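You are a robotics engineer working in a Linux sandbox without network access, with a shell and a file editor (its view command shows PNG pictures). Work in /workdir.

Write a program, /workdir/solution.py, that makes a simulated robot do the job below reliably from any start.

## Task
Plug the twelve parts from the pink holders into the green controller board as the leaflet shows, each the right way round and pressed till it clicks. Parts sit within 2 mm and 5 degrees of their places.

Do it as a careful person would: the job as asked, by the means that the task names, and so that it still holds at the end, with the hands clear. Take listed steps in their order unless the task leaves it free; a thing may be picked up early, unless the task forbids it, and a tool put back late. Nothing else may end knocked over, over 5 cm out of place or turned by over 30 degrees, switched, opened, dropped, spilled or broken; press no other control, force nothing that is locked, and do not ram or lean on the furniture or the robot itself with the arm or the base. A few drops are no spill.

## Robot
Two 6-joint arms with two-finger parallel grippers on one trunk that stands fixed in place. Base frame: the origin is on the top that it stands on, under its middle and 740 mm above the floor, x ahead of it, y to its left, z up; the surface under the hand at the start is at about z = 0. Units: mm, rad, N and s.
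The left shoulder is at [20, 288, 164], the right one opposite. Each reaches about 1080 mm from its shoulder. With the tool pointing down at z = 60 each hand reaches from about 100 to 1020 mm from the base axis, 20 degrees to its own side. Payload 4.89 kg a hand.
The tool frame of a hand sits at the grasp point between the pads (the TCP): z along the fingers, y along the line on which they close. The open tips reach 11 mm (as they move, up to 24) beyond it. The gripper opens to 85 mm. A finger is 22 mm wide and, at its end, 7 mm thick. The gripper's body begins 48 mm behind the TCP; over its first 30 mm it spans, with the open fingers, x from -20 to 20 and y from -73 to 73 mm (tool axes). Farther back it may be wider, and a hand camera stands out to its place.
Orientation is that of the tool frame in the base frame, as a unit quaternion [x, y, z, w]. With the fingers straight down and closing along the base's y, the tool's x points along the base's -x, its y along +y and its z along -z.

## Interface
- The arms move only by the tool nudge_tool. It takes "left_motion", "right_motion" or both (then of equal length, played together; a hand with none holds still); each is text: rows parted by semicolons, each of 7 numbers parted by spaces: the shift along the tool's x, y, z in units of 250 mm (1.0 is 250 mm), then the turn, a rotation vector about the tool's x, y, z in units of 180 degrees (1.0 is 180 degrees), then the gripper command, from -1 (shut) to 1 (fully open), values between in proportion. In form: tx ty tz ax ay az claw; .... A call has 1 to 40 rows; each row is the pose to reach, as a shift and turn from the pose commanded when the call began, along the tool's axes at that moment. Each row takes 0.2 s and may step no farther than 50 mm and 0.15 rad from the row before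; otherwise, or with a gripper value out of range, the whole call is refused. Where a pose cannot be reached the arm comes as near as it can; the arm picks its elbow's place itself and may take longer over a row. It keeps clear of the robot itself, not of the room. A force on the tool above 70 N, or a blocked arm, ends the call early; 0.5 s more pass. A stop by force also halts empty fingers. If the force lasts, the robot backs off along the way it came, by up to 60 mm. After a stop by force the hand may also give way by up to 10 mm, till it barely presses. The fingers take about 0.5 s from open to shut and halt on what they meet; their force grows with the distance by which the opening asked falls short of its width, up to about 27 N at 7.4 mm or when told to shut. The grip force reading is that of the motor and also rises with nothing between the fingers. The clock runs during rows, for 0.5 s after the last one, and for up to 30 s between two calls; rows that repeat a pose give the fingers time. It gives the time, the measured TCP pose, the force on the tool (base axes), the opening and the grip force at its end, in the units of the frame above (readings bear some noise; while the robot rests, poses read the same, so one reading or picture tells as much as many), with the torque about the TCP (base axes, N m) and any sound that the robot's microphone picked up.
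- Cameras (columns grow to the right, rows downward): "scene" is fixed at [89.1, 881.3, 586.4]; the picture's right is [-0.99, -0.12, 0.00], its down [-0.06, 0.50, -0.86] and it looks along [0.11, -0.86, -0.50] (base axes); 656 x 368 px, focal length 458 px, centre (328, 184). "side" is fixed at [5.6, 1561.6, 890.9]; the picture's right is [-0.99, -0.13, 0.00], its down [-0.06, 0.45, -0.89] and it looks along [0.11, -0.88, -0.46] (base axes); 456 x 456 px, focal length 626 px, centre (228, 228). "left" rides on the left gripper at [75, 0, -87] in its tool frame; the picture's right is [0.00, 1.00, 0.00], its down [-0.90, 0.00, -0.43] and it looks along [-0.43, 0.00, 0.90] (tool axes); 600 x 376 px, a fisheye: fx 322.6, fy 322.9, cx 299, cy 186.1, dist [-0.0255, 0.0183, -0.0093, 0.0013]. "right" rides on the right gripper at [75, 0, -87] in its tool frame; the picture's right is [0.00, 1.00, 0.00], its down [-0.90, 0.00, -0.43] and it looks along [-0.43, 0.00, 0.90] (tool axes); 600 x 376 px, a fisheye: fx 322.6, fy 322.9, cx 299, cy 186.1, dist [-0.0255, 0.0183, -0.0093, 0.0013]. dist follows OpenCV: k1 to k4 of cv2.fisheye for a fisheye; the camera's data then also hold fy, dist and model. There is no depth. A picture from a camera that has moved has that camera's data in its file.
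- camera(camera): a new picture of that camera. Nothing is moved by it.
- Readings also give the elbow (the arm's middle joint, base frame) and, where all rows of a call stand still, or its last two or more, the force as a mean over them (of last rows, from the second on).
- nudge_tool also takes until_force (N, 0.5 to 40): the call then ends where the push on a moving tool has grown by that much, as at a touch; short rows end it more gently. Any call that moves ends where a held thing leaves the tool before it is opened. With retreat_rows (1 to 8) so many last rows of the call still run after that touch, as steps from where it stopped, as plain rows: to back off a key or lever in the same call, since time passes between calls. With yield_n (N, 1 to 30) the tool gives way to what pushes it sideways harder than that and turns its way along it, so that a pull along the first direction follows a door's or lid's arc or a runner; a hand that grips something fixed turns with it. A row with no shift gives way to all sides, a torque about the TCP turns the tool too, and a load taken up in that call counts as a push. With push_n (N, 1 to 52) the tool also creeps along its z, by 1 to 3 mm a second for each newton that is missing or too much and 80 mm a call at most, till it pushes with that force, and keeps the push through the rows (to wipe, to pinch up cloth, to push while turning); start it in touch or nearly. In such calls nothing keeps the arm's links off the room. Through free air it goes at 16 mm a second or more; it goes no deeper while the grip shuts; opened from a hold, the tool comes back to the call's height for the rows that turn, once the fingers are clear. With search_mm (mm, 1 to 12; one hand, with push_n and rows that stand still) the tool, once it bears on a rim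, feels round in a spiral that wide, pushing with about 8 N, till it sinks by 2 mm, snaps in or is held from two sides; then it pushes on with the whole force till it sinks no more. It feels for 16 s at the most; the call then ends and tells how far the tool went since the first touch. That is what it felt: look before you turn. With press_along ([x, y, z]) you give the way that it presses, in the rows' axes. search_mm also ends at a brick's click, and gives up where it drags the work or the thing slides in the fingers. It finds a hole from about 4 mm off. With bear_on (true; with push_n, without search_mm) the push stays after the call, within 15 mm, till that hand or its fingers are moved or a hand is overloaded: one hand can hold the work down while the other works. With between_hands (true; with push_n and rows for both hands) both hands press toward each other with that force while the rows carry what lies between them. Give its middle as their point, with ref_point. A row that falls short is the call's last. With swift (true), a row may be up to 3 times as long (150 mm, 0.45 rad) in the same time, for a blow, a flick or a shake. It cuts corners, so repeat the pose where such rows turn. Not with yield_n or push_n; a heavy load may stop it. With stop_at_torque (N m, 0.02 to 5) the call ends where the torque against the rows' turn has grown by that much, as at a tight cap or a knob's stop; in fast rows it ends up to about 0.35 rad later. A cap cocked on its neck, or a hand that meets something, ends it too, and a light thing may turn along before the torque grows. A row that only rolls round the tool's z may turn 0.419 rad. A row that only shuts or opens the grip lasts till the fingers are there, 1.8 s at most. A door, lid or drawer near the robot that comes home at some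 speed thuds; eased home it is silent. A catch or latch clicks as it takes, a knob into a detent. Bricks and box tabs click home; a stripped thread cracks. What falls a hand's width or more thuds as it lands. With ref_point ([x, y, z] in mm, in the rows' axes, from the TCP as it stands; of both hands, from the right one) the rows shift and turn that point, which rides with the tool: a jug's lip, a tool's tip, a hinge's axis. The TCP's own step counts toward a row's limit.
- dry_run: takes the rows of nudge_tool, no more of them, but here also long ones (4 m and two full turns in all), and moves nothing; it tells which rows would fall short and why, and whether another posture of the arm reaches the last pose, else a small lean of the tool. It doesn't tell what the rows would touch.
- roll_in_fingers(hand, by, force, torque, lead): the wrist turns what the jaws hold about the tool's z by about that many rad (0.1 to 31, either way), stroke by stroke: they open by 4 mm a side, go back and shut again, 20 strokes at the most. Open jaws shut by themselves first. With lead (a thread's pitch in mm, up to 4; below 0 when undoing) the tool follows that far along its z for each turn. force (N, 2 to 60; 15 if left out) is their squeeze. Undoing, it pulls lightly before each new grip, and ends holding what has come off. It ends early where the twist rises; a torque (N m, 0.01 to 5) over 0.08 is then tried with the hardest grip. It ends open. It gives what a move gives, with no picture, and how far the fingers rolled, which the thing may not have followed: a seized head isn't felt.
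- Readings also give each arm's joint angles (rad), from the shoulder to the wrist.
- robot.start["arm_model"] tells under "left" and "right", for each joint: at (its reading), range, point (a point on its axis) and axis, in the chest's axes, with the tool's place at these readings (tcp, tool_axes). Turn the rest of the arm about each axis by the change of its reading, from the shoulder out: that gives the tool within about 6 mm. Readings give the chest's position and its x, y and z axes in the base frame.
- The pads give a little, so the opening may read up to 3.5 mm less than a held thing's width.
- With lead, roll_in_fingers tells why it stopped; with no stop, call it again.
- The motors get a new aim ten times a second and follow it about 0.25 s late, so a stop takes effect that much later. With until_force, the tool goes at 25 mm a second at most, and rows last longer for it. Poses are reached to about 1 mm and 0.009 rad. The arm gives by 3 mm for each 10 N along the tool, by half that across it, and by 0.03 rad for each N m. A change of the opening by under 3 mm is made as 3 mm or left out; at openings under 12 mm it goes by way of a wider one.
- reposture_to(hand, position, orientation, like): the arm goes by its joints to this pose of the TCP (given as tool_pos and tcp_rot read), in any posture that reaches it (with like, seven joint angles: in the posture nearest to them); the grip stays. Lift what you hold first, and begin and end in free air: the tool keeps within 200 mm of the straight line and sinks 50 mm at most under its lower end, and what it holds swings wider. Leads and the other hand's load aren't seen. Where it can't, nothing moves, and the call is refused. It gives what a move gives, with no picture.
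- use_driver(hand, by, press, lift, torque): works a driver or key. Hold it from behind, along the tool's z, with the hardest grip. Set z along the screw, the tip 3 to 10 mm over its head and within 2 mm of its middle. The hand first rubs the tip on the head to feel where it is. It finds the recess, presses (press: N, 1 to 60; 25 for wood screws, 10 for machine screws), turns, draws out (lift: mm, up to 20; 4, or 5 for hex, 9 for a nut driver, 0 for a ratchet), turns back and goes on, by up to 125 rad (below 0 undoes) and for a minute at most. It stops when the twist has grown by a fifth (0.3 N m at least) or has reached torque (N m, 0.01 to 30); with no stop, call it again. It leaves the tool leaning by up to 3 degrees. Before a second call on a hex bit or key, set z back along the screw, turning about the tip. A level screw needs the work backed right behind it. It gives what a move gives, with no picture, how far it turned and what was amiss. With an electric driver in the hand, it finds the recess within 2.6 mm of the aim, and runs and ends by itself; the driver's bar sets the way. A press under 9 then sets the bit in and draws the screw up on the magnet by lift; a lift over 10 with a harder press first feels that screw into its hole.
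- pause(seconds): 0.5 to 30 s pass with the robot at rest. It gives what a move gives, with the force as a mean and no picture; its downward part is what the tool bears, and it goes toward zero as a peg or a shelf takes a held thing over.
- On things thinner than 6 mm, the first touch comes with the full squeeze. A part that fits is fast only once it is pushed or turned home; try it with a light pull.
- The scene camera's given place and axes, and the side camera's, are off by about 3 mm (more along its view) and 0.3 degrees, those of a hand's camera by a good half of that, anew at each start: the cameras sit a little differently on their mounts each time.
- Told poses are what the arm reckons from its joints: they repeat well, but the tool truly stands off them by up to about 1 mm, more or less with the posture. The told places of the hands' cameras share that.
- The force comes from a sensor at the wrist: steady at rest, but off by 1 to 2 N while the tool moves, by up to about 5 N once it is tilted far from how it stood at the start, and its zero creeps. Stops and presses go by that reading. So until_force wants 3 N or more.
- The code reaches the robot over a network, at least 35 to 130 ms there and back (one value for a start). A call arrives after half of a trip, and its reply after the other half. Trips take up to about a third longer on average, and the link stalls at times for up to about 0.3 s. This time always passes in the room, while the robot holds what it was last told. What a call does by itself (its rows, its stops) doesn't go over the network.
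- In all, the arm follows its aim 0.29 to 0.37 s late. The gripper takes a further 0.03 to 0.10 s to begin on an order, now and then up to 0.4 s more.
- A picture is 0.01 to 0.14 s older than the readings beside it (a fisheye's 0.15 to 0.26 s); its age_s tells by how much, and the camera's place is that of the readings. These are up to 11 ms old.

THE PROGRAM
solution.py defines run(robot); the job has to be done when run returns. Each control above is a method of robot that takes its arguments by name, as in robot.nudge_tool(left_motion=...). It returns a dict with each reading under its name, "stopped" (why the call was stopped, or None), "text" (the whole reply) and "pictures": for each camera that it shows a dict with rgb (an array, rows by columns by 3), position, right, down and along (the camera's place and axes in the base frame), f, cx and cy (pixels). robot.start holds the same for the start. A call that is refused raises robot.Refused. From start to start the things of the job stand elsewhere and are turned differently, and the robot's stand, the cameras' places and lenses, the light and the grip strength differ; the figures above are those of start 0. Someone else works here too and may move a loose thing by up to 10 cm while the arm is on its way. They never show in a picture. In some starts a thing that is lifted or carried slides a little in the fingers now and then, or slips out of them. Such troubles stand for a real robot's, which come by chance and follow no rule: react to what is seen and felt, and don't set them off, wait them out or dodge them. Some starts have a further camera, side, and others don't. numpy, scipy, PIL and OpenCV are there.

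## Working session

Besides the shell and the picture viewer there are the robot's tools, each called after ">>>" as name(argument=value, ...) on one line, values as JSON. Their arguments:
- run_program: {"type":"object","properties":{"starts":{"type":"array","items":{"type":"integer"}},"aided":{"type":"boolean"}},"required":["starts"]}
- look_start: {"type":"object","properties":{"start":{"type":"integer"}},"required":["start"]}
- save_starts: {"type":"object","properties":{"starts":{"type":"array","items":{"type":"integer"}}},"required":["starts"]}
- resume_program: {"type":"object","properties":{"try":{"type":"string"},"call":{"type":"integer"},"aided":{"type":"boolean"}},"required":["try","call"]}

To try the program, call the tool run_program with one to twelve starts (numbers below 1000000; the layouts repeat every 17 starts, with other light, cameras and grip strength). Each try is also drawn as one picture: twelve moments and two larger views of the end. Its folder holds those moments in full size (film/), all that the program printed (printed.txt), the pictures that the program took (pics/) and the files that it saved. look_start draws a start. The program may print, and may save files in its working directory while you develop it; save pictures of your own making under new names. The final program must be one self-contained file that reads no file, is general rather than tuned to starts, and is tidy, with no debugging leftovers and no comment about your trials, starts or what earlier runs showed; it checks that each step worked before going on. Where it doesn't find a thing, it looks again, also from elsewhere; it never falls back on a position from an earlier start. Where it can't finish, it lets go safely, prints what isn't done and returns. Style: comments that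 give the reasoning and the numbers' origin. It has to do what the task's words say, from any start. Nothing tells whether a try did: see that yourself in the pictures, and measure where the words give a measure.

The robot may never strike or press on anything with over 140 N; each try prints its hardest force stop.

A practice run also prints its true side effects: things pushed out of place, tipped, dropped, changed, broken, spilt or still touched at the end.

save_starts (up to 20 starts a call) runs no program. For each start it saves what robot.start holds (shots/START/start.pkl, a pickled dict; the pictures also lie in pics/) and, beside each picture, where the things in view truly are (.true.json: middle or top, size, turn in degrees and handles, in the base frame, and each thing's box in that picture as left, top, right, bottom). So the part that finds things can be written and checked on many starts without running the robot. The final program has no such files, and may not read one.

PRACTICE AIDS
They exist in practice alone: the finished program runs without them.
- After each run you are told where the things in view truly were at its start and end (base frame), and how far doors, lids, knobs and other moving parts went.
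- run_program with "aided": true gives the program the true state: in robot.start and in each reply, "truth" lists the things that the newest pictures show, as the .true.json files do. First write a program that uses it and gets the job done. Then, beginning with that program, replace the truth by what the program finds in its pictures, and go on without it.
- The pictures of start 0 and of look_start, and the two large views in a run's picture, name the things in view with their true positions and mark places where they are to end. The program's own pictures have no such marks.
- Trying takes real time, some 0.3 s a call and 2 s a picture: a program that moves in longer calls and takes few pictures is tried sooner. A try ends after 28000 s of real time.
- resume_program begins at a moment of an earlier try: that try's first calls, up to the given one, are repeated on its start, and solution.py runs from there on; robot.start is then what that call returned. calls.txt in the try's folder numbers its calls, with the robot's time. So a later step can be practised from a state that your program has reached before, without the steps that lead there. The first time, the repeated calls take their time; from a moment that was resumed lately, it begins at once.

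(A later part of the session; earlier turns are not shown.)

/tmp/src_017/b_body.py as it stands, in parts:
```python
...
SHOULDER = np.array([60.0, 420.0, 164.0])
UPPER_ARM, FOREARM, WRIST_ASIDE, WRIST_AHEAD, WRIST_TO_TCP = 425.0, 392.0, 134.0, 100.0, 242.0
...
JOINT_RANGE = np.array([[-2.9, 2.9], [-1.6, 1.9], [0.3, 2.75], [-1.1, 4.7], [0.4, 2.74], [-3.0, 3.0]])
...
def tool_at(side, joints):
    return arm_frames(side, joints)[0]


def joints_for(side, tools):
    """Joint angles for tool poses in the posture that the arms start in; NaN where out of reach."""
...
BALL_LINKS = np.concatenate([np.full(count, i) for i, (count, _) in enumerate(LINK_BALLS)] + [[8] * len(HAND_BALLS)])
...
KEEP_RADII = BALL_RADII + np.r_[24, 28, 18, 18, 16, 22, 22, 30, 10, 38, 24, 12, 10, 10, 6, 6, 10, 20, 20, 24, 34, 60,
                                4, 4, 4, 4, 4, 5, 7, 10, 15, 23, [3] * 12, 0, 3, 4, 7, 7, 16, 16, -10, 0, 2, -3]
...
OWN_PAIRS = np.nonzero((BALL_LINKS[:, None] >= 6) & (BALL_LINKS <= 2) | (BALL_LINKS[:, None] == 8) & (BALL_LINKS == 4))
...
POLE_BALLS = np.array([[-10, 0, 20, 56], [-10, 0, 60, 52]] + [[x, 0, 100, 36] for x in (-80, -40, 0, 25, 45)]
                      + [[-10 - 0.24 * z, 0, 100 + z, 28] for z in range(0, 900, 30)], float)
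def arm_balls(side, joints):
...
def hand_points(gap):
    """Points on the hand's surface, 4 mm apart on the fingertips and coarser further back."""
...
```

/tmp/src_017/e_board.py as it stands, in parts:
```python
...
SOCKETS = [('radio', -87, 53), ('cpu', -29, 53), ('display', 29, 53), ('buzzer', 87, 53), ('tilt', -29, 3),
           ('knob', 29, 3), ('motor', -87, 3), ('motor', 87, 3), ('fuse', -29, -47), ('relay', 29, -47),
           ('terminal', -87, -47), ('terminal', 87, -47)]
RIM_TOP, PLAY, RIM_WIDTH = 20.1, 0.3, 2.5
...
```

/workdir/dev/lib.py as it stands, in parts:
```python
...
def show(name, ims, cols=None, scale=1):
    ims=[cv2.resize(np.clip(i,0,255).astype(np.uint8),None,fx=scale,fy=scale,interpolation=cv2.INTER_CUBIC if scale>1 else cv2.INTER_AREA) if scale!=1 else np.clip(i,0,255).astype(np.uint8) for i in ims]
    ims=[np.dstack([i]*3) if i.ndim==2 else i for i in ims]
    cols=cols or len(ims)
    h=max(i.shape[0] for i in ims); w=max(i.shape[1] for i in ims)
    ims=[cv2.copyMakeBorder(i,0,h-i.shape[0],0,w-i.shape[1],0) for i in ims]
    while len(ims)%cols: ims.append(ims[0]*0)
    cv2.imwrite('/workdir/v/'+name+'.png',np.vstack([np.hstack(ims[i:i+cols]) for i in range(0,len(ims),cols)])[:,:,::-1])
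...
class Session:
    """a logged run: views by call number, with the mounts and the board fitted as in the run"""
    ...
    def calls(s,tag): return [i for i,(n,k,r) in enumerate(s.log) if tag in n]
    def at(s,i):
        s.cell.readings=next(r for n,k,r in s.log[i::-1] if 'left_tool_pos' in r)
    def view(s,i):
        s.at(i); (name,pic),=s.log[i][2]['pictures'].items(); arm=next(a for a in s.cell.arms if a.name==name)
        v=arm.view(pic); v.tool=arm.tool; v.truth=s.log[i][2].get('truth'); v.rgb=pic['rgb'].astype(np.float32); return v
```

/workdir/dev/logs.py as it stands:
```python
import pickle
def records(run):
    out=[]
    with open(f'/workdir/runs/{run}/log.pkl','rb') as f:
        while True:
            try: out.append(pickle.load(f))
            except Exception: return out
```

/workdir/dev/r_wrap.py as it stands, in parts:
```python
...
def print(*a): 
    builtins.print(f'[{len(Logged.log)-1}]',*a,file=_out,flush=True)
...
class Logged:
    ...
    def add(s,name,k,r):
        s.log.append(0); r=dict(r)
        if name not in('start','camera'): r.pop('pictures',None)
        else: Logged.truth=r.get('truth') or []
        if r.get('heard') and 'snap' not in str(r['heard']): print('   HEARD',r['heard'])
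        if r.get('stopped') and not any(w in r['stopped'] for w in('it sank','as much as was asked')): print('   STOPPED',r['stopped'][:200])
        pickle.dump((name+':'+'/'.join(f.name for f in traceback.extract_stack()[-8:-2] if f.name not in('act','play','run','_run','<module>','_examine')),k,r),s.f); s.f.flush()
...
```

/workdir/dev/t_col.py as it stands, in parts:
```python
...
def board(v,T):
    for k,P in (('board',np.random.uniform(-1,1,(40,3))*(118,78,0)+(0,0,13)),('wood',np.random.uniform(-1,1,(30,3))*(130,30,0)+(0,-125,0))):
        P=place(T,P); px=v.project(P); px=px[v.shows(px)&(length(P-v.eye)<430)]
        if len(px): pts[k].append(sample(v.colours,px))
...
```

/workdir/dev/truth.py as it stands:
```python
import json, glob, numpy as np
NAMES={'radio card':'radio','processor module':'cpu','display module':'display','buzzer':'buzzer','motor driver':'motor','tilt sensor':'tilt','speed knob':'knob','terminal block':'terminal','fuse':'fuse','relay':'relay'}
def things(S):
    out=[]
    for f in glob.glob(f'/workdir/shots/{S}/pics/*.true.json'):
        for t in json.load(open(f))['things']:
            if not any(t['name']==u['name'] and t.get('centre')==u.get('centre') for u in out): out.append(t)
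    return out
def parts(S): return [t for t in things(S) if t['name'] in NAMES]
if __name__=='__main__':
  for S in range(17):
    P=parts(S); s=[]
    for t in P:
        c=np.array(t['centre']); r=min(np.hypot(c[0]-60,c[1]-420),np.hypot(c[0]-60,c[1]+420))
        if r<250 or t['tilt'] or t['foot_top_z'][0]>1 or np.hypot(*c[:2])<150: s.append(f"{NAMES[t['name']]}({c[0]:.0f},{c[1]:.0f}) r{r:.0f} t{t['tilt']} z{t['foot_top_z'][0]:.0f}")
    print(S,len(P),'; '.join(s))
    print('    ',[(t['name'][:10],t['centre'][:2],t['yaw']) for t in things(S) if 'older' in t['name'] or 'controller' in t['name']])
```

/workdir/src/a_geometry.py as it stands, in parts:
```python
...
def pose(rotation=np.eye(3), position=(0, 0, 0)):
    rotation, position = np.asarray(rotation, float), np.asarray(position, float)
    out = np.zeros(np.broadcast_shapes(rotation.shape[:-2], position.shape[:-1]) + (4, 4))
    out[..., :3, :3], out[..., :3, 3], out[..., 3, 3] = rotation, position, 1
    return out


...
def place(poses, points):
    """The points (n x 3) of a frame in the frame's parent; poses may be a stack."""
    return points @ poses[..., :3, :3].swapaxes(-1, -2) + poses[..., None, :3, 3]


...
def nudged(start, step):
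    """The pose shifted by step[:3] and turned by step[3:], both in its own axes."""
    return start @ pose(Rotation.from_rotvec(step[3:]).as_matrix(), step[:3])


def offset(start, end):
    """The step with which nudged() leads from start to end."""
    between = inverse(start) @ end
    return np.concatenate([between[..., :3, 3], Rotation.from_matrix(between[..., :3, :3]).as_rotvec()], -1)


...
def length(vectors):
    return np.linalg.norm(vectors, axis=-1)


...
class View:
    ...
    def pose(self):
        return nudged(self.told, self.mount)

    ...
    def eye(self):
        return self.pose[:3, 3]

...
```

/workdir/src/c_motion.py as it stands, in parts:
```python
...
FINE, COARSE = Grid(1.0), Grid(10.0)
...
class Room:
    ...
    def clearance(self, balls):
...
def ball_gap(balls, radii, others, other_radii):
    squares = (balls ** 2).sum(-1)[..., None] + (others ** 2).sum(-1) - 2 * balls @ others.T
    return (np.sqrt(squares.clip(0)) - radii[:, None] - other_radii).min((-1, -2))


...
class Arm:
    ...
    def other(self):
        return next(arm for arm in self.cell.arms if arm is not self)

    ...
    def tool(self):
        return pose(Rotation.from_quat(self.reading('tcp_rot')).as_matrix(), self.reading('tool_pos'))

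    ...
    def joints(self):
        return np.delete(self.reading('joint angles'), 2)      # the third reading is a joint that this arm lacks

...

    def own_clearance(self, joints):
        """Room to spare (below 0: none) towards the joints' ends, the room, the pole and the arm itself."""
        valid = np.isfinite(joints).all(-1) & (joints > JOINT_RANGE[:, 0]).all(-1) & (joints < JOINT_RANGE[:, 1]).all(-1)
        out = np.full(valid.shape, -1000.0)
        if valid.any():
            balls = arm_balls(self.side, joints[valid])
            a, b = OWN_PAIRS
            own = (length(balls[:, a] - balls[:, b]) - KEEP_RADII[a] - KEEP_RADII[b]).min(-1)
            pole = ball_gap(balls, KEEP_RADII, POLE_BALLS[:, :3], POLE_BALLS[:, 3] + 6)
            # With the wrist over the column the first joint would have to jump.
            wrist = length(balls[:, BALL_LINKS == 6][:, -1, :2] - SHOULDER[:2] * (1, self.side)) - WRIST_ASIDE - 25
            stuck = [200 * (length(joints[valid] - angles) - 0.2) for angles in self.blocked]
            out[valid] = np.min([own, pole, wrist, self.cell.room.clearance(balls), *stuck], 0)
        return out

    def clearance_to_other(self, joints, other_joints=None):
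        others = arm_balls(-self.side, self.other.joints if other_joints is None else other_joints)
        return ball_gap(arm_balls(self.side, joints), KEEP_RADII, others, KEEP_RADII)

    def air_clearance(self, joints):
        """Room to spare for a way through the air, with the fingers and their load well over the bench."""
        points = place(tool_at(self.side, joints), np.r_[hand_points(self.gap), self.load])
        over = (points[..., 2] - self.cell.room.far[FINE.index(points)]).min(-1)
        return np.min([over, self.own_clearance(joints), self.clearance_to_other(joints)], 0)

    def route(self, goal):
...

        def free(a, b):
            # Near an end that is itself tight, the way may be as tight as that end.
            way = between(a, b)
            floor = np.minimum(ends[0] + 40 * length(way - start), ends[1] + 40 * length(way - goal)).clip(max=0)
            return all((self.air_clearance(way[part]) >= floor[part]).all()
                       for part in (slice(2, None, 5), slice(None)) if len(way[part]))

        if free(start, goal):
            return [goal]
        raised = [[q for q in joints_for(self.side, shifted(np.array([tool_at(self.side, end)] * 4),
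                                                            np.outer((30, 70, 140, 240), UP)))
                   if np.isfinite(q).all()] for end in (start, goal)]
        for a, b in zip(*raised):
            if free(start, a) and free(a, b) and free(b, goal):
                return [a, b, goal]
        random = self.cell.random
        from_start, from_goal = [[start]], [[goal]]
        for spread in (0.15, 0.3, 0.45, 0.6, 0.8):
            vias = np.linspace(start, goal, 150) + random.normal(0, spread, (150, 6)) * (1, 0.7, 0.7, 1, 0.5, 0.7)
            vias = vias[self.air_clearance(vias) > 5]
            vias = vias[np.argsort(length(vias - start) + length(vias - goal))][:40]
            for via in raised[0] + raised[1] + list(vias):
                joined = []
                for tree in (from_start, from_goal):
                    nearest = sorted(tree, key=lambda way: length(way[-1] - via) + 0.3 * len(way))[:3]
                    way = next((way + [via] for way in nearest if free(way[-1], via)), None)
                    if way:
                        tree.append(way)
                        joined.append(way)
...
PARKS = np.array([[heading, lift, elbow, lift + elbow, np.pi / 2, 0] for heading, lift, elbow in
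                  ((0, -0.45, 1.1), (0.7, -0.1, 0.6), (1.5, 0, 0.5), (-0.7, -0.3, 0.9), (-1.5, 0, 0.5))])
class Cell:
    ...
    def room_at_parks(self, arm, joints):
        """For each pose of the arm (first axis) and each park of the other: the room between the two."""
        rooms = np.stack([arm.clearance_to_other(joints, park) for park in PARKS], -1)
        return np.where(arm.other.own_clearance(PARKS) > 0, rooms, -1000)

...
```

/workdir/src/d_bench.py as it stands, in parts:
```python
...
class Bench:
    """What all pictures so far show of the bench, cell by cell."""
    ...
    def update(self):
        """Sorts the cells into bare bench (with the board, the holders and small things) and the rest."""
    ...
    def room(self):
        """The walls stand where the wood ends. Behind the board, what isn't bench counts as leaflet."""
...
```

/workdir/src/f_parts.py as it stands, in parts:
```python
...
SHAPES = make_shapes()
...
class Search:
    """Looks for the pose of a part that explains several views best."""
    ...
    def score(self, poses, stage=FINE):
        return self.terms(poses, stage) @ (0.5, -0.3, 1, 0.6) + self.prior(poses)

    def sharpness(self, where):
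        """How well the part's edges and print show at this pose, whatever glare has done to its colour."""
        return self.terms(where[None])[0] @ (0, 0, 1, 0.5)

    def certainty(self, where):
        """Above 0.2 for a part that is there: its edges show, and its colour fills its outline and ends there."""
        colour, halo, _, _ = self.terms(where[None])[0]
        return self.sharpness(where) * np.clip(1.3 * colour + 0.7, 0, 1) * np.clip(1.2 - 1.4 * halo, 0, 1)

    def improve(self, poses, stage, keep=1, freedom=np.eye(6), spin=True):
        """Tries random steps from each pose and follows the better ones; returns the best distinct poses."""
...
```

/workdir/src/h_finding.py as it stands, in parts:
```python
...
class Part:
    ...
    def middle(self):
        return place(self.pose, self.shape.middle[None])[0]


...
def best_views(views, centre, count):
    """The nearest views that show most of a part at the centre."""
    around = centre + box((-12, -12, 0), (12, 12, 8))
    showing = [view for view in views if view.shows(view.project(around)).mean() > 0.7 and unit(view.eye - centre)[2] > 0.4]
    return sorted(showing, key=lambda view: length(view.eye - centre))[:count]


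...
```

View /workdir/runs/019_start16/film.png

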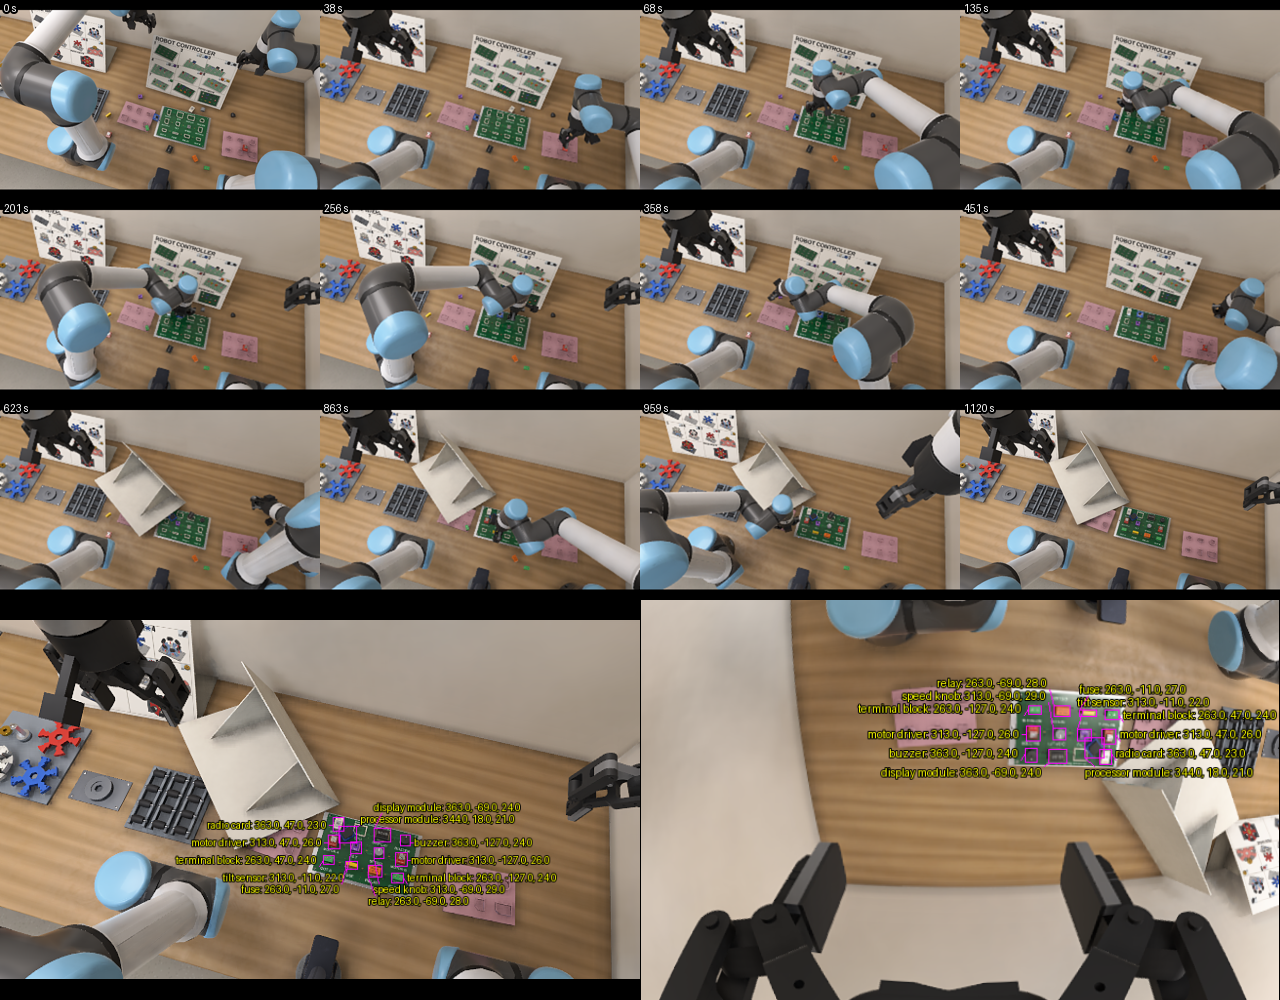

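```bash
cd /workdir/dev; cat > t_hit.py <<'EOF'
from lib import *
S=Session('019_start16')
b=Bench()
for i in [i for i in S.calls('map_bench/see/look') if i<38]: b.add(S.view(i))
b.board=S.board; b.update(); S.cell.room=room=b.room()
print(room.back_wall,room.right_wall)
arm=S.cell.arms[1]
for i in range(208,213):
    n,k,r=S.log[i]; S.at(i-1); T0=arm.tool; q0=arm.joints
    S.at(i); print(i,n,r.get('time_s'),'from',T0[:3,3],q0,'to',arm.tool[:3,3],arm.joints, r.get('right_force'))
    if 'right_motion' in k and i in(210,211):
        rows=np.array([x.split() for x in k['right_motion'].split(';')],float)
        T=np.array([nudged(T0,x[:6]*(250,250,250,np.pi,np.pi,np.pi)) for x in rows]); q=joints_for(-1,T)
        B=arm_balls(-1,q)
        for t,qq,c,bb in zip(T,q,room.clearance(B),B): print('   ',t[:3,3].round(),t[:3,2],qq,round(c),bb[bb[:,0].argmax()].round())
im=np.dstack([b.flat*255]*3).astype(np.uint8); im[...,0]=(b.wood/(b.seen+1e-9)*255).clip(0,255)
show('flat',[im[::-1,::-1]],scale=2)
EOF
python t_hit.py; ls ../runs/019_start16/film; grep -n -E "^ *2(0[89]|1[0-2])\b" ../runs/019_start16/calls.txt | cut -c1-200
```

```text
742.0 -640.0
208 nudge_tool:work_on/work/pick/set_opening 496.0 from [ 460.8 -391.8   28.2] [-0.23  0.33  2.03  1.85  1.64  3.01] to [ 460.8 -391.8   28.1] [-0.23  0.33  2.03  1.85  1.64  3.01] [-0.6, 0.4, 0.3]
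209 nudge_tool:pick/lift/reach/slide 497.9 from [ 460.8 -391.8   28.1] [-0.23  0.33  2.03  1.85  1.64  3.01] to [ 460.6 -391.9   73.4] [-0.23  0.25  1.98  1.73  1.64  3.01] [-0.2, 0.7, -1.3]
210 nudge_tool:carry/come_over/go/go_joints 501.1 from [ 460.6 -391.9   73.4] [-0.23  0.25  1.98  1.73  1.64  3.01] to [ 442.1 -152.8   28.8] [0.12 0.27 2.18 2.23 1.22 2.5 ] [-1.6, 3.6, 5.7]
    [ 464. -369.   64.] [-0.46  0.07 -0.89] [-0.2   0.26  2.    1.78  1.6   2.97] 52 [ 585. -387.  296.]
    [ 466. -347.   55.] [-0.43  0.09 -0.9 ] [-0.16  0.26  2.02  1.83  1.55  2.92] 52 [ 581. -350.  109.]
    [ 467. -325.   47.] [-0.41  0.11 -0.91] [-0.13  0.27  2.04  1.88  1.51  2.87] 45 [ 580. -325.  105.]
    [ 467. -304.   40.] [-0.38  0.14 -0.91] [-0.1   0.27  2.06  1.93  1.48  2.83] 29 [ 578. -300.  102.]
    [ 466. -282.   34.] [-0.36  0.16 -0.92] [-0.07  0.28  2.08  1.98  1.44  2.79] 15 [ 574. -276.   99.]
    [ 464. -261.   28.] [-0.34  0.19 -0.92] [-0.04  0.28  2.1   2.03  1.4   2.74] 6 [ 570. -252.   97.]
    [ 462. -240.   23.] [-0.32  0.21 -0.92] [-0.01  0.29  2.12  2.07  1.36  2.7 ] -14 [ 564. -228.   96.]
    [ 458. -219.   19.] [-0.3   0.24 -0.92] [0.02 0.3  2.14 2.12 1.32 2.66] -32 [ 557. -206.   96.]
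    [ 453. -199.   15.] [-0.29  0.27 -0.92] [0.05 0.3  2.16 2.17 1.28 2.61] -32 [ 549. -184.   96.]
    [ 447. -179.   12.] [-0.27  0.3  -0.91] [0.08 0.31 2.18 2.22 1.25 2.57] -32 [ 539. -162.   97.]
    [ 440. -159.   10.] [-0.26  0.33 -0.91] [0.1  0.31 2.2  2.26 1.21 2.53] -32 [ 528. -142.   99.]
    [ 432. -140.    8.] [-0.25  0.36 -0.9 ] [0.13 0.31 2.21 2.31 1.17 2.49] -35 [ 517. -122.  101.]
    [ 424. -122.    7.] [-0.24  0.39 -0.89] [0.16 0.32 2.23 2.35 1.13 2.45] -30 [ 504. -104.  103.]
    [ 414. -104.    7.] [-0.24  0.42 -0.88] [0.19 0.32 2.25 2.4  1.1  2.41] -23 [490. -86. 106.]
    [404. -86.   7.] [-0.24  0.45 -0.86] [0.22 0.33 2.27 2.44 1.06 2.37] -14 [475. -69. 110.]
    [392. -70.   8.] [-0.23  0.48 -0.85] [0.24 0.33 2.28 2.49 1.03 2.33] -5 [460. -54. 113.]
211 nudge_tool:carry/come_over/go/go_joints 504.7 from [ 442.1 -152.8   28.8] [0.12 0.27 2.18 2.23 1.22 2.5 ] to [363.4 -31.   69.8] [0.32 0.18 2.33 2.51 0.95 2.17] [3.1, -2.2, 5.1]
    [ 442. -153.   43.] [-0.24  0.32 -0.91] [0.12 0.24 2.17 2.19 1.22 2.5 ] -24 [ 526. -132.  135.]
    [ 441. -153.   58.] [-0.24  0.32 -0.91] [0.12 0.21 2.16 2.14 1.22 2.5 ] -17 [ 526. -132.  150.]
    [ 441. -153.   58.] [-0.24  0.32 -0.91] [0.12 0.21 2.16 2.14 1.22 2.5 ] -17 [ 526. -132.  150.]
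    [ 433. -134.   56.] [-0.24  0.35 -0.91] [0.15 0.21 2.18 2.19 1.18 2.46] -9 [ 513. -112.  151.]
    [ 424. -114.   54.] [-0.23  0.39 -0.89] [0.18 0.21 2.2  2.24 1.14 2.42] -6 [499. -94. 153.]
    [413. -96.  52.] [-0.23  0.42 -0.88] [0.21 0.22 2.22 2.29 1.1  2.38] 3 [485. -76. 155.]
    [402. -78.  51.] [-0.22  0.45 -0.86] [0.24 0.22 2.24 2.33 1.06 2.33] 11 [469. -59. 157.]
    [389. -61.  51.] [-0.23  0.48 -0.85] [0.27 0.23 2.26 2.38 1.02 2.29] 17 [452. -44. 160.]
    [376. -44.  52.] [-0.23  0.51 -0.83] [0.29 0.23 2.28 2.43 0.98 2.25] 27 [ 436. -178.  269.]
    [362. -29.  53.] [-0.23  0.54 -0.81] [0.32 0.24 2.3  2.47 0.94 2.21] 41 [ 423. -170.  265.]
    [347. -14.  55.] [-0.24  0.57 -0.79] [0.35 0.24 2.32 2.52 0.91 2.17] 52 [ 410. -163.  261.]
    [331.  -1.  57.] [-0.25  0.59 -0.76] [0.38 0.24 2.34 2.56 0.87 2.13] 52 [ 397. -156.  257.]
    [314.  12.  60.] [-0.26  0.62 -0.74] [0.4  0.25 2.36 2.61 0.83 2.09] 52 [ 384. -150.  253.]
212 nudge_tool:carry/come_over/go/go_joints 508.3 from [363.4 -31.   69.8] [0.32 0.18 2.33 2.51 0.95 2.17] to [158.3  73.4  68.1] [0.63 0.4  2.53 3.1  0.54 1.78] [1.3, 1.6, 0.5]
00_0s.png
01_38s.png
02_68s.png
03_135s.png
04_201s.png
05_256s.png
06_358s.png
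07_451s.png
08_623s.png
09_863s.png
10_959s.png
11_1120s.png
208:208 496.0 s nudge_tool
209:209 497.9 s nudge_tool
210:210 501.1 s nudge_tool
211:211 504.7 s nudge_tool
212:212 508.3 s nudge_tool
```

```bash
cd /workdir; cat > dev/brief.sh <<'EOF'
#!/bin/bash
# the unusual lines of runs
for r in "$@"; do echo "=== $r"; grep -E "TROUBLE|recover|HEARD|STOPPED|see:|press |found|slid True|plugs False|Not done|Nothing|real |Error|push.*\] None|^\[[0-9]+\] board" $r/out.txt | cut -c1-${W:-210}; done
EOF
chmod +x dev/brief.sh; dev/brief.sh runs/019_start{1,2,14}; sed -n '150,$p' runs/019_start16/out.txt | grep -E "inspect|found|TROUBLE|examine cpu|truth.*cpu|move|Not" | cut -c1-200
```

```text
=== runs/019_start1
[38] board 0.44 [309.37 -89.58  -0.07] 6 [-0.21  0.54  0.19  0.    0.    0.  ] [ 0.63 -0.69 -1.35 -0.    0.   -0.  ]
[38]    found terminal [142. 217.  12.] 0.54 cpu [499. 151.  11.] 0.49 knob [ 386. -265.    8.] 0.49 relay [ 198. -394.   13.] 0.47 display [ 260. -234.   13.] 0.36 motor [ 164. -143.   13.] 0.34 terminal [ 297
[109]    move right cost 16.3 plugs False width 24.0 play 5.0 lean 90 tilt 3 goal tilt 0 [ 483. -541.   12.]
[136]    move right cost 9.4 plugs False width 24.0 play 5.0 lean 45 tilt 46 goal tilt 45 [ 478. -532.    0.]
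[167]    held 0.36 slid True [ 0.36 -0.01  2.38] [ 0.  -0.9  0. ]
[232]    held 0.29 slid True [ 0.81 -1.51  3.36] [ 0.  -1.5  0. ]
[252]    STOPPED stopped in row 11 (left hand): the held thing left the tool; the commanded pose is now the measured one
[252]    recover from: the left hand has lost its load
[253] TROUBLE the left hand has lost its load
[261]    found motor [ 285. -171.   26.] 0.32 in 3
[298]    found fuse [181. 315.  14.] 0.32 in 8
[317]    held 0.30 slid True [0.27 1.32 1.92] [-0.   3.1  0. ]
[327]    move left cost 6.6 plugs False width 17.0 play 5.0 lean 22 tilt 22 goal tilt 22 [454. 152.   0.]
[415] real 1133 cpu 74 MB 415
=== runs/019_start2
[41] board 0.55 [ 311.14 -489.69    0.11] 6 [ 2.25 -0.16 -1.5   0.    0.    0.  ] [ 0.18  0.96  1.46 -0.    0.    0.  ]
[41]    found relay [ 251. -713.   24.] 0.51 display [ 178. -866.   10.] 0.48 knob [ 191. -615.    8.] 0.47 motor [ 177. -282.   14.] 0.47 motor [ 389. -857.   13.] 0.46 radio [ 329. -335.   11.] 0.44 cpu [ 106
[48]    move right cost 19.1 plugs False width 32.0 play 5.0 lean 105 tilt 15 goal tilt 15 [ 442. -225.   10.]
[70]    move right cost 9.6 plugs False width 32.0 play 5.0 lean 45 tilt 45 goal tilt 45 [ 450. -220.    0.]
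[143]    found display [ 132. -890.    9.] 0.55 in 3
[158]    held 0.42 slid True [ 0.12 -0.72  3.04] [-0.  1.  0.]
[170]    move right cost 9.3 plugs False width 24.0 play 5.0 lean 30 tilt 60 goal tilt 30 [ 298. -924.    0.]
[211]    move left cost 6.5 plugs False width 22.0 play 5.0 lean 15 tilt 15 goal tilt 15 [ 450. -220.    0.]
[310]    STOPPED stopped in row 3 (right hand): the held thing left the tool; the commanded pose is now the measured one
[310]    recover from: the fingers stand 0 mm apart, which is not the motor
[312] TROUBLE the fingers stand 0 mm apart, which is not the motor
[320]    found motor [ 315. -577.   27.] 0.61 in 3
[329]    press [-0.2   0.18 -0.9 ] [-7.4  8.7 36.8] snap
[379]    move right cost 8.4 plugs False width 24.0 play 5.0 lean 30 tilt 30 goal tilt 30 [ 450. -224.    0.]
[388]    STOPPED stopped in row 15 (right hand): the held thing left the tool; the commanded pose is now the measured one
[388]    recover from: the right hand has lost its load
[389] TROUBLE the right hand has lost its load
[404]    found terminal [ 469. -361.   10.] 0.43 in 3
[411]    move right cost 18.4 plugs False width 15.0 play 5.0 lean 150 tilt 30 goal tilt 60 [ 459. -219.   12.]
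[426]    move right cost 10.7 plugs False width 15.0 play 5.0 lean 60 tilt 30 goal tilt 60 [ 470. -120.    0.]
[450]    move left cost 8.9 plugs False width 15.0 play 5.0 lean 45 tilt 45 goal tilt 45 [ 450. -228.    0.]
[523] real 1472 cpu 87 MB 441
=== runs/019_start14
[35] board 0.51 [311.22 -89.77  -0.43] 6 [-0.44  1.45 -4.69  0.    0.    0.  ] [-0.19 -0.2  -0.37  0.   -0.    0.  ]
[35]    found cpu [ 73. 233.  11.] 0.62 knob [ 242. -374.   18.] 0.56 motor [ 232. -484.   12.] 0.52 buzzer [ 196. -283.   10.] 0.47 relay [ 393. -322.   14.] 0.46 tilt [418.  73.   7.] 0.45 display [ 124. -131
[76]    held 0.73 slid True [-0.27 -0.47  2.85] [ 0.  -0.4  0. ]
[109]    move right cost 21.3 plugs False width 24.0 play 5.0 lean 120 tilt 60 goal tilt 30 [ 540. -520.   12.]
[134]    move right cost 8.4 plugs False width 24.0 play 5.0 lean 45 tilt 45 goal tilt 45 [494. 148.   0.]
[224]    move left cost 9.1 plugs False width 22.0 play 5.0 lean 45 tilt 17 goal tilt 45 [466. 172.   0.]
[356]    move left cost 20.9 plugs False width 15.0 play 5.0 lean 135 tilt 45 goal tilt 45 [499. 243.  12.]
[382]    move left cost 8.0 plugs False width 15.0 play 5.0 lean 45 tilt 45 goal tilt 45 [494. 148.   0.]
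[427] real 1223 cpu 77 MB 432
[351]    move right cost 1.8 plugs True width 9.0 play 5.0 lean 8 tilt 8 goal tilt 8 [263. -11.  13.]
[378]    move left cost 1.1 plugs True width 17.0 play 5.0 lean 0 tilt 0 goal tilt 0 [263. -69.  13.]
[401]    move left cost 1.3 plugs True width 15.0 play 5.0 lean 0 tilt 0 goal tilt 0 [263.  47.  13.]
[425]    move left cost 1.3 plugs True width 15.0 play 5.0 lean 0 tilt 0 goal tilt 0 [ 263. -127.   13.]
[447]    inspect radio n3 0.46 [-0.15 -0.16 -0.45  0.73  0.62 -0.26]
[447]    inspect cpu n3 0.22 [-0.19 -0.56 -0.73 -1.08  0.53 -0.29]
[447]    inspect display n3 0.13 [-1.09 -0.57  0.05  1.21 -0.7  -4.43]
[447]    inspect buzzer n2 0.44 [ 0.05 -0.96 -1.04 -0.84 -0.98 -1.64]
[447]    inspect tilt n3 0.55 [-0.35  0.44 -0.21  2.27  1.04 -0.01]
[447]    inspect knob n3 0.49 [-0.08 -0.28 -0.42  0.06  0.06  1.09]
[447]    inspect motor n3 0.49 [-0.89 -0.69  0.05 -1.68  2.98 -0.27]
[447]    inspect motor n2 0.44 [ 0.09  0.02  0.31  1.2  -0.82  0.54]
[447]    inspect fuse n3 0.35 [-0.37 -0.06 -0.13  0.78  0.43 -0.14]
[447]    inspect relay n3 0.48 [-0.27 -1.27 -0.28 -1.77  0.53 -0.56]
[447]    inspect terminal n3 0.37 [-0.58 -0.38 -0.17  0.01  1.66  0.36]
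[447]    inspect terminal n1 0.29 [ 0.34 -0.64 -0.38 -2.65 -3.43  2.43]
[451]    move left cost 2.1 plugs True width 26.0 play 5.0 lean 0 tilt 1 goal tilt 0 [363. -69.  13.]
[473]    inspect radio n2 0.36 [-0.82  0.83 -0.09  1.14  2.59  0.37]
[473]    inspect cpu n3 0.29 [ 0.18 -0.69 -1.63 -3.14 -1.52  0.62]
[473]    inspect buzzer n3 0.43 [ 0.13 -0.16 -0.71  0.49 -1.2  -2.06]
[473]    inspect tilt n3 0.62 [-0.19  0.53 -0.2   1.84  0.09 -0.67]
[473]    inspect knob n3 0.47 [-0.47 -0.62 -0.81 -1.85  0.19 -0.81]
[473]    inspect motor n2 0.46 [ 0.36  1.01  0.34  3.21 -1.23 -2.74]
[473]    inspect motor n3 0.51 [ 0.45  0.31  0.3   1.86 -2.8   0.47]
[473]    inspect fuse n3 0.35 [ 0.52  1.27  0.5   4.07 -1.39 -0.04]
[473]    inspect relay n3 0.51 [ 0.38  0.8  -0.23  2.76 -1.58 -0.83]
[473]    inspect terminal n1 0.42 [-1.3  -1.22 -0.95 -4.42  1.61 -1.61]
[473]    inspect terminal n3 0.25 [ 0.86  1.06 -0.7   3.57 -3.56 -0.74]
[473]    inspect display n3 0.43 [-0.12 -0.38 -0.87 -0.47 -0.59  0.81]
```

```bash
cd /workdir; grep -h inspect runs/019_start{1,2,14}/out.txt | cut -c1-120; echo; grep -h hover runs/019_*/out.txt | awk '{print $3}' | sort -n | tr '\n' ' '; echo; grep -h " held " runs/019_*/out.txt | awk '{print $3}' | sort -n | tr '\n' ' '; echo; grep -h "    board" runs/019_*/out.txt | awk '{print $3}' | sort -n | tr '\n' ' '; echo; grep -h " gap " runs/019_*/out.txt | awk '{printf "%.1f\n", $3-$5}' | sort -n | tr '\n' ' '
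```

```text
[413]    inspect radio n3 0.40 [-2.42  1.02  0.    3.74  6.74 -0.39]
[413]    inspect cpu n3 0.61 [-0.4  -0.52 -0.63 -0.52 -0.11 -1.09]
[413]    inspect display n3 0.43 [ 0.07  1.04 -0.61  3.4  -1.01  0.77]
[413]    inspect buzzer n1 0.45 [-1.02 -0.14 -0.36  1.3   3.39 -3.68]
[413]    inspect tilt n3 0.57 [-1.09  0.47 -0.04  2.1   2.67 -1.  ]
[413]    inspect knob n3 0.45 [-0.11 -0.54 -0.57 -1.14  0.83  1.85]
[413]    inspect motor n3 0.43 [-1.17 -0.89  0.69 -0.8   2.95  0.24]
[413]    inspect motor n2 0.48 [ 2.11  0.17  0.07  0.44 -6.44  0.9 ]
[413]    inspect fuse n3 0.37 [ 0.   -1.76  0.41 -1.69 -1.28 -0.47]
[413]    inspect relay n3 0.53 [-0.43  0.75 -0.23  2.41  0.95  0.21]
[413]    inspect terminal n2 0.44 [-0.88 -0.27 -0.18  0.3  -0.04  0.81]
[413]    inspect terminal n2 0.25 [-0.43  0.73 -0.71  2.35  3.36  1.54]
[520]    inspect radio n3 0.38 [ 0.13 -0.03  0.94  1.12 -0.06 -0.23]
[520]    inspect cpu n3 0.63 [ 0.19 -0.49  0.47 -1.18 -1.04  0.64]
[520]    inspect display n3 0.43 [ 0.09 -0.87  0.61 -1.5  -0.53 -0.78]
[520]    inspect buzzer n1 0.53 [-0.58  0.67 -0.74  0.43  0.79  0.64]
[520]    inspect tilt n3 0.59 [-0.25 -0.74  0.43 -2.08  0.12 -0.79]
[520]    inspect knob n3 0.45 [ 0.17 -0.34  0.45 -0.53 -0.96 -0.7 ]
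[520]    inspect motor n3 0.44 [ 0.27  0.03  1.06  0.82 -1.27  0.11]
[520]    inspect motor n2 0.54 [ 0.66  0.37  0.93  2.13 -1.81 -0.98]
[520]    inspect fuse n3 0.35 [-0.03 -0.59  0.49 -1.01 -1.16 -0.4 ]
[520]    inspect relay n3 0.51 [-0.13 -0.88  0.17 -1.26  0.51  0.11]
[520]    inspect terminal n2 0.45 [ 0.17 -0.4   0.35 -1.43 -0.88  0.82]
[520]    inspect terminal n2 0.30 [ 0.05  0.43 -0.08  1.84 -0.59 -0.31]
[425]    inspect radio n3 0.44 [-0.46  0.14 -0.27  0.86  1.02 -0.36]
[425]    inspect cpu n3 0.61 [-0.05 -0.26  0.03 -0.97 -0.52  0.34]
[425]    inspect display n3 0.52 [-1.11 -1.07 -0.38 -1.18  2.58 -0.84]
[425]    inspect buzzer n3 0.45 [ 1.02  0.03 -0.3   0.33 -4.1  -1.06]
[425]    inspect tilt n3 0.46 [-0.85 -0.42 -0.47 -1.51  2.08 -0.15]
[425]    inspect knob n3 0.46 [ 0.02  0.17 -0.51  0.52 -1.11  0.43]
[425]    inspect motor n3 0.46 [-0.63  0.6   0.25  1.7   2.03 -1.95]
[425]    inspect motor n2 0.46 [ 0.38  0.52  0.24  0.14 -2.45 -0.33]
[425]    inspect fuse n3 0.32 [-0.2   1.56 -0.02  2.95 -0.83  0.46]
[425]    inspect relay n3 0.45 [-0.29  1.09  0.38  2.36 -1.53 -0.77]
[425]    inspect terminal n3 0.35 [-0.7   1.46 -0.16  3.78  0.15 -0.42]
[425]    inspect terminal n1 0.25 [ 0.59 -0.18 -1.08 -1.87 -2.36  1.5 ]

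0.28 0.30 0.34 0.36 0.37 0.39 0.40 0.43 0.44 0.44 0.45 0.45 0.45 0.45 0.46 0.46 0.46 0.47 0.47 0.48 0.48 0.50 0.50 0.51 0.51 0.51 0.51 0.52 0.52 0.52 0.53 0.53 0.54 0.54 0.54 0.54 0.55 0.56 0.56 0.56 0.57 0.57 0.58 0.58 0.58 0.58 0.59 0.60 0.62 0.62 0.62 0.62 0.63 0.63 0.63 0.64 0.64 0.64 0.65 0.66 0.66 0.67 0.68 0.70 0.71 0.73 0.73 0.74 0.74 0.75 0.76 
[ [ [ [ [ [ [ [ [ [ [ [ [-0.01 [-0.02 [-0.08 [-0.1 [-0.13 [-0.14 [-0.15 [-0.16 [-0.18 [-0.18 [-0.19 [-0.21 [-0.24 [-0.25 [-0.34 [-0.37 [-0.38 [-0.38 [-0.41 [-0.46 [-0.54 [-0.54 [-0.57 [-0.58 [-0.58 [-0.59 [-0.62 [-0.62 [-0.65 [-0.72 [-0.74 [-0.76 [-0.78 [-0.81 [-0.85 [-0.89 [-0.99 [-0.99 [-1.24 [-1.44 [-1.92 [-2.2 [0.01 [0.37 stopped stopped stopped 0.02 0.06 0.13 0.14 0.15 0.16 0.19 0.19 0.20 0.21 0.21 0.21 0.22 0.23 0.24 0.25 0.26 0.27 0.27 0.28 0.28 0.29 0.29 0.30 0.30 0.30 0.30 0.31 0.31 0.32 0.32 0.32 0.32 0.32 0.32 0.32 0.33 0.33 0.33 0.33 0.34 0.34 0.34 0.36 0.36 0.36 0.36 0.37 0.37 0.38 0.38 0.38 0.38 0.40 0.40 0.41 0.42 0.42 0.43 0.45 0.45 0.46 0.48 0.48 0.50 0.53 0.65 0.73 
0.24 0.24 0.28 0.34 0.35 0.39 0.42 0.43 0.44 0.45 0.47 0.47 0.48 0.49 0.49 0.50 0.50 0.50 0.50 0.54 0.54 0.56 0.56 0.56 0.58 0.59 0.60 0.60 0.60 0.60 0.61 0.61 0.61 0.61 0.61 0.62 0.63 0.64 0.64 0.65 0.66 0.67 0.68 0.68 0.72 0.73 0.74 0.75 
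-0.5 -0.5 -0.5 -0.4 -0.3 -0.3 -0.3 -0.3 -0.3 -0.3 -0.2 -0.2 -0.2 -0.2 -0.1 -0.1 -0.1 -0.1 -0.1 -0.1 -0.1 -0.1 -0.1 0.0 0.0 0.0 0.0 0.0 0.0 0.0 0.0 0.0 0.0 0.1 0.1 0.1 0.1 0.1 0.1 0.1 0.1 0.1 0.1 0.1 0.1 0.1 0.1 0.2 0.2 0.2 0.2 0.3 0.3 0.3 0.3 0.3 0.3 0.3 0.3 0.3 0.3 0.3 0.3 0.3 0.3 0.4 0.4 0.4 0.4 0.4 0.5 
```

```bash
cd /workdir; python - <<'EOF'
p='/workdir/src/c_motion.py'; s=open(p).read()
old=s[s.index("    def own_clearance(self, joints):"):s.index("    def clearance_to_other(")]
new='''    def clearances(self, joints):
        """Room to spare (below 0: none) towards the arm itself, the pole, the room, and places where it got stuck."""
        balls, (a, b) = arm_balls(self.side, joints), OWN_PAIRS
        own = (length(balls[:, a] - balls[:, b]) - KEEP_RADII[a] - KEEP_RADII[b]).min(-1)
        pole = ball_gap(balls, KEEP_RADII, POLE_BALLS[:, :3], POLE_BALLS[:, 3] + 6)
        # With the wrist over the column the first joint would have to jump.
        wrist = length(balls[:, BALL_LINKS == 6][:, -1, :2] - SHOULDER[:2] * (1, self.side)) - WRIST_ASIDE - 25
        stuck = [200 * (length(joints - angles) - 0.2) for angles in self.blocked]
        return np.array([own, pole, wrist, self.cell.room.clearance(balls), *stuck])

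    def own_clearance(self, joints):
        """The least of the clearances; -inf for joint angles out of range."""
        valid = ((joints > JOINT_RANGE[:, 0]) & (joints < JOINT_RANGE[:, 1])).all(-1)
        out = np.full(valid.shape, -np.inf)
        if valid.any():
            out[valid] = self.clearances(joints[valid]).min(0)
        return out

'''
s=s.replace(old,new)
old=s[s.index("    def air_clearance(self, joints):"):s.index("        if free(start, goal):")]
new='''    def air_clearances(self, joints):
        """The clearances on a way through the air: also to the other arm, and of fingers and load over the bench."""
        points = place(tool_at(self.side, joints), np.r_[hand_points(self.gap), self.load])
        over = (points[..., 2] - self.cell.room.far[FINE.index(points)]).min(-1)
        return np.array([over, self.clearance_to_other(joints), *self.clearances(joints)]).T

    def route(self, goal):
        """Joint waypoints to the goal: straight if that is free, else by way of one or two drawn at random."""
        start = self.joints
        ends = np.minimum(self.air_clearances(np.array([start, goal])), 0) - 1

        def free(a, b):
            # Near an end that is itself tight, the way may be as tight as that end, in that one respect.
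            way = np.linspace(a, b, int(np.abs(b - a).max() / 0.035) + 2)
            floor = np.minimum(ends[0] + 100 * length(way - start)[:, None], ends[1] + 100 * length(way - goal)[:, None])
            return all((self.air_clearances(way[part]) >= floor[part].clip(max=0)).all()
                       for part in (slice(2, None, 5), slice(None)) if len(way[part]))

'''
s=s.replace(old,new)
s=s.replace('''            vias = vias[self.air_clearance(vias) > 5]
''','''            vias = vias[(self.air_clearances(vias).min(1) > 5) & (self.own_clearance(vias) > 5)]
''')
s=s.replace('''                   if np.isfinite(q).all()] for end in (start, goal)]''','''                   if length(q - end) < 1] for end in (start, goal)]''')
s=s.replace("return np.where(arm.other.own_clearance(PARKS) > 0, rooms, -1000)","return np.where(arm.other.own_clearance(PARKS) > 0, rooms, -np.inf)")
open(p,'w').write(s)
EOF
grep -n "air_clearance\b" src/*.py
cd dev; cat > t_insp.py <<'EOF'
from lib import *
import collections
out=collections.defaultdict(list)
for run in sys.argv[1:]:
    S=Session(run)
    sets={'empty':[S.view(i) for i in S.calls('measure_board/see/look')[-3:]],'full':[S.view(i) for i in S.calls('inspect/see/look')[-3:]]}
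    for name,views in sets.items():
        for index,(kind,x,y) in enumerate(SOCKETS):
            sh=SHAPES[kind]; T=S.board@pose(np.eye(3),(x,y,RIM_TOP-sh.bottom)); m=place(T,sh.middle[None])[0]
            vs=best_views(views,m,3)
            if not vs: print(run,name,kind,'no view'); continue
            s=Search(sh,vs,m); W=s.improve(T[None],s.FINE,1,np.diag([1.,1,1,0,0,1]))[0]
            out[kind,name].append(f'{s.sharpness(W):.2f}/{s.certainty(W):.2f}/{s.score(W[None])[0]:.2f}/{length(offset(T,W)[:3]):.1f}')
for k in sorted(out): print(k,*out[k])
EOF
python t_insp.py 019_start1 019_start2 019_start14 019_start16; cd ..; grep -h -A3 "slid True" runs/019_*/out.txt | grep -E "slid|push|set down" | cut -c1-110;  grep -h -B6 -E "held 0.(0|1[0-6])" runs/019_*/out.txt | grep -E "move|held" | cut -c1-110
```

```text
('buzzer', 'empty') 0.12/0.00/-0.23/0.7 0.13/0.00/-0.23/2.2 0.08/0.00/-0.23/3.0 0.07/0.00/-0.24/2.3
('buzzer', 'full') 0.47/0.47/0.68/1.5 0.54/0.54/0.78/1.1 0.40/0.40/0.63/0.7 0.43/0.43/0.61/1.0
('cpu', 'empty') 0.26/0.00/-0.15/0.2 0.19/0.00/-0.23/0.6 0.20/0.00/-0.22/1.8 0.25/0.00/-0.18/1.8
('cpu', 'full') 0.62/0.62/0.92/0.9 0.64/0.64/0.98/0.4 0.59/0.59/0.80/0.2 0.26/0.00/-0.14/1.1
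('display', 'empty') 0.25/0.00/-0.13/1.0 0.17/0.00/-0.17/0.3 0.19/0.00/-0.17/0.7 0.21/0.00/-0.15/1.2
('display', 'full') 0.40/0.40/0.62/0.9 0.44/0.44/0.64/0.6 0.50/0.50/0.70/0.8 0.43/0.43/0.63/1.1
('fuse', 'empty') 0.25/0.00/-0.11/0.7 0.16/0.00/-0.21/0.8 0.16/0.00/-0.19/1.0 0.19/0.00/-0.14/1.5
('fuse', 'full') 0.33/0.33/0.63/1.2 0.31/0.31/0.62/0.6 0.28/0.28/0.60/0.7 0.28/0.28/0.57/0.9
('knob', 'empty') 0.07/0.04/0.02/0.7 0.08/0.07/0.12/2.5 0.07/0.04/0.01/1.4 0.06/0.04/0.03/0.5
('knob', 'full') 0.44/0.44/0.83/0.7 0.44/0.44/0.83/0.5 0.45/0.45/0.79/0.6 0.47/0.47/0.83/0.9
('motor', 'empty') 0.27/0.00/0.00/1.2 0.19/0.00/-0.08/0.8 0.15/0.01/-0.11/1.3 0.19/0.01/-0.08/0.6 0.19/0.01/-0.07/1.3 0.12/0.00/-0.15/0.6 0.16/0.01/-0.08/0.8 0.15/0.01/-0.11/1.1
('motor', 'full') 0.40/0.32/0.45/1.0 0.43/0.43/0.66/0.6 0.43/0.36/0.49/0.9 0.50/0.50/0.72/1.1 0.44/0.40/0.53/0.1 0.43/0.43/0.64/0.3 0.43/0.35/0.49/0.2 0.53/0.53/0.75/0.4
('radio', 'empty') 0.22/0.20/0.27/2.0 0.14/0.09/0.11/1.6 0.24/0.18/0.24/1.2 0.23/0.19/0.26/1.5
('radio', 'full') 0.36/0.36/0.67/0.8 0.38/0.38/0.72/0.9 0.44/0.42/0.75/0.2 0.34/0.28/0.63/0.5
('relay', 'empty') 0.20/0.00/-0.21/0.7 0.15/0.00/-0.23/0.6 0.14/0.00/-0.28/1.2 0.15/0.00/-0.27/1.5
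('relay', 'full') 0.50/0.50/0.86/0.5 0.49/0.49/0.79/0.5 0.40/0.40/0.70/0.8 0.44/0.44/0.76/0.6
('terminal', 'empty') 0.18/0.00/-0.24/0.8 0.16/0.00/-0.27/1.9 0.10/0.00/-0.38/1.3 0.16/0.00/-0.29/1.0 0.15/0.00/-0.27/2.8 0.12/0.00/-0.35/0.7 0.16/0.00/-0.28/1.7 0.12/0.00/-0.35/1.7
('terminal', 'full') 0.45/0.45/0.63/1.1 0.23/0.23/0.41/1.1 0.42/0.42/0.63/0.4 0.30/0.30/0.48/0.3 0.32/0.32/0.52/0.9 0.26/0.26/0.54/1.2 0.36/0.32/0.44/2.0 0.27/0.27/0.46/2.2
('tilt', 'empty') 0.17/0.00/-0.31/0.6 0.17/0.00/-0.31/0.3 0.22/0.00/-0.26/1.2 0.26/0.00/-0.21/1.0
('tilt', 'full') 0.55/0.55/0.93/0.5 0.57/0.57/0.95/0.6 0.47/0.47/0.67/0.7 0.57/0.57/0.94/0.4
[167]    held 0.36 slid True [ 0.36 -0.01  2.38] [ 0.  -0.9  0. ]
[169]    push [ 0.63 -0.33 -2.49] [ 0.9 -0.1  0. ] snap [[0.2, -0.3, -5.3]]  it sank and bears again, or is he
[232]    held 0.29 slid True [ 0.81 -1.51  3.36] [ 0.  -1.5  0. ]
[234]    push [-0.78 -0.54 -0.81] [-1.2 -0.5  1.4] snap [[-0.4, -1.1, -7.3]]  it sank and bears again, or is h
[317]    held 0.30 slid True [0.27 1.32 1.92] [-0.   3.1  0. ]
[319]    push [ 1.87  0.34 -1.85] [ 0.4 -0.9  0.5] snap [[1.1, -0.2, -6.4]]  it sank and bears again, or is he
[76]    held 0.73 slid True [-0.27 -0.47  2.85] [ 0.  -0.4  0. ]
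[78]    push [-1.92  0.07 -2.62] [-0.8 -1.3  2.3] snap [[-2.0, 0.0, -6.6]]  it sank and bears again, or is hel
[53]    held 0.33 slid True [0.63 0.1  4.25] [-0. -0. -0.]
[55]    push [-1.24  0.08 -5.69] [ 0.2 -0.4  2.3] snap [[-0.9, -0.8, -7.7]]  it sank and bears again, or is he
[214]    held 0.02 slid True [-3.54 -0.12  1.84] [ 0.  -0.8 -0. ]
[216]    set down [-0.   0.3  3.3] [0.2 2.4 1.7]
[390]    held 0.27 slid True [0.3  0.07 2.58] [-0.   2.2 -0. ]
[392]    push [-0.76 -1.44 -3.04] [ 0.3 -0.4  0.1] snap [[-0.4, -0.8, -6.2]] it sank and bears again, or is he
[158]    held 0.42 slid True [ 0.12 -0.72  3.04] [-0.  1.  0.]
[160]    push [-2.2   0.25 -5.04] [-0.8  0.6  1.9] snap [[-1.5, 0.6, -8.1]]  it sank and bears again, or is he
[348]    move left cost 1.1 plugs True width 17.0 play 5.0 lean 0 tilt 0 goal tilt 0 [ 262. -118.   14.]
[358]    held 0.15 slid False [-0.33 -0.53  0.  ] [-0.   2.6 -0. ]
[288]    move left cost 1.1 plugs True width 9.0 play 5.0 lean 0 tilt 0 goal tilt 0 [264. -61.  13.]
[299]    held 0.06 slid False [1.28 0.09 0.  ] [-0.  -0.6  0. ]
[356]    move left cost 20.9 plugs False width 15.0 play 5.0 lean 135 tilt 45 goal tilt 45 [499. 243.  12.]
[371]    held 0.14 slid False [-0.36 -0.05  0.  ] [0.  1.5 0. ]
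[382]    move left cost 8.0 plugs False width 15.0 play 5.0 lean 45 tilt 45 goal tilt 45 [494. 148.   0.]
[394]    held 0.13 slid False [-0.07  1.04 -0.  ] [-0.   1.5 -0. ]
[214]    held 0.02 slid True [-3.54 -0.12  1.84] [ 0.  -0.8 -0. ]
[351]    move right cost 1.8 plugs True width 9.0 play 5.0 lean 8 tilt 8 goal tilt 8 [263. -11.  13.]
[363]    held 0.16 slid False [-0.46 -2.62  0.  ] [-0.   1.4 -0. ]
```

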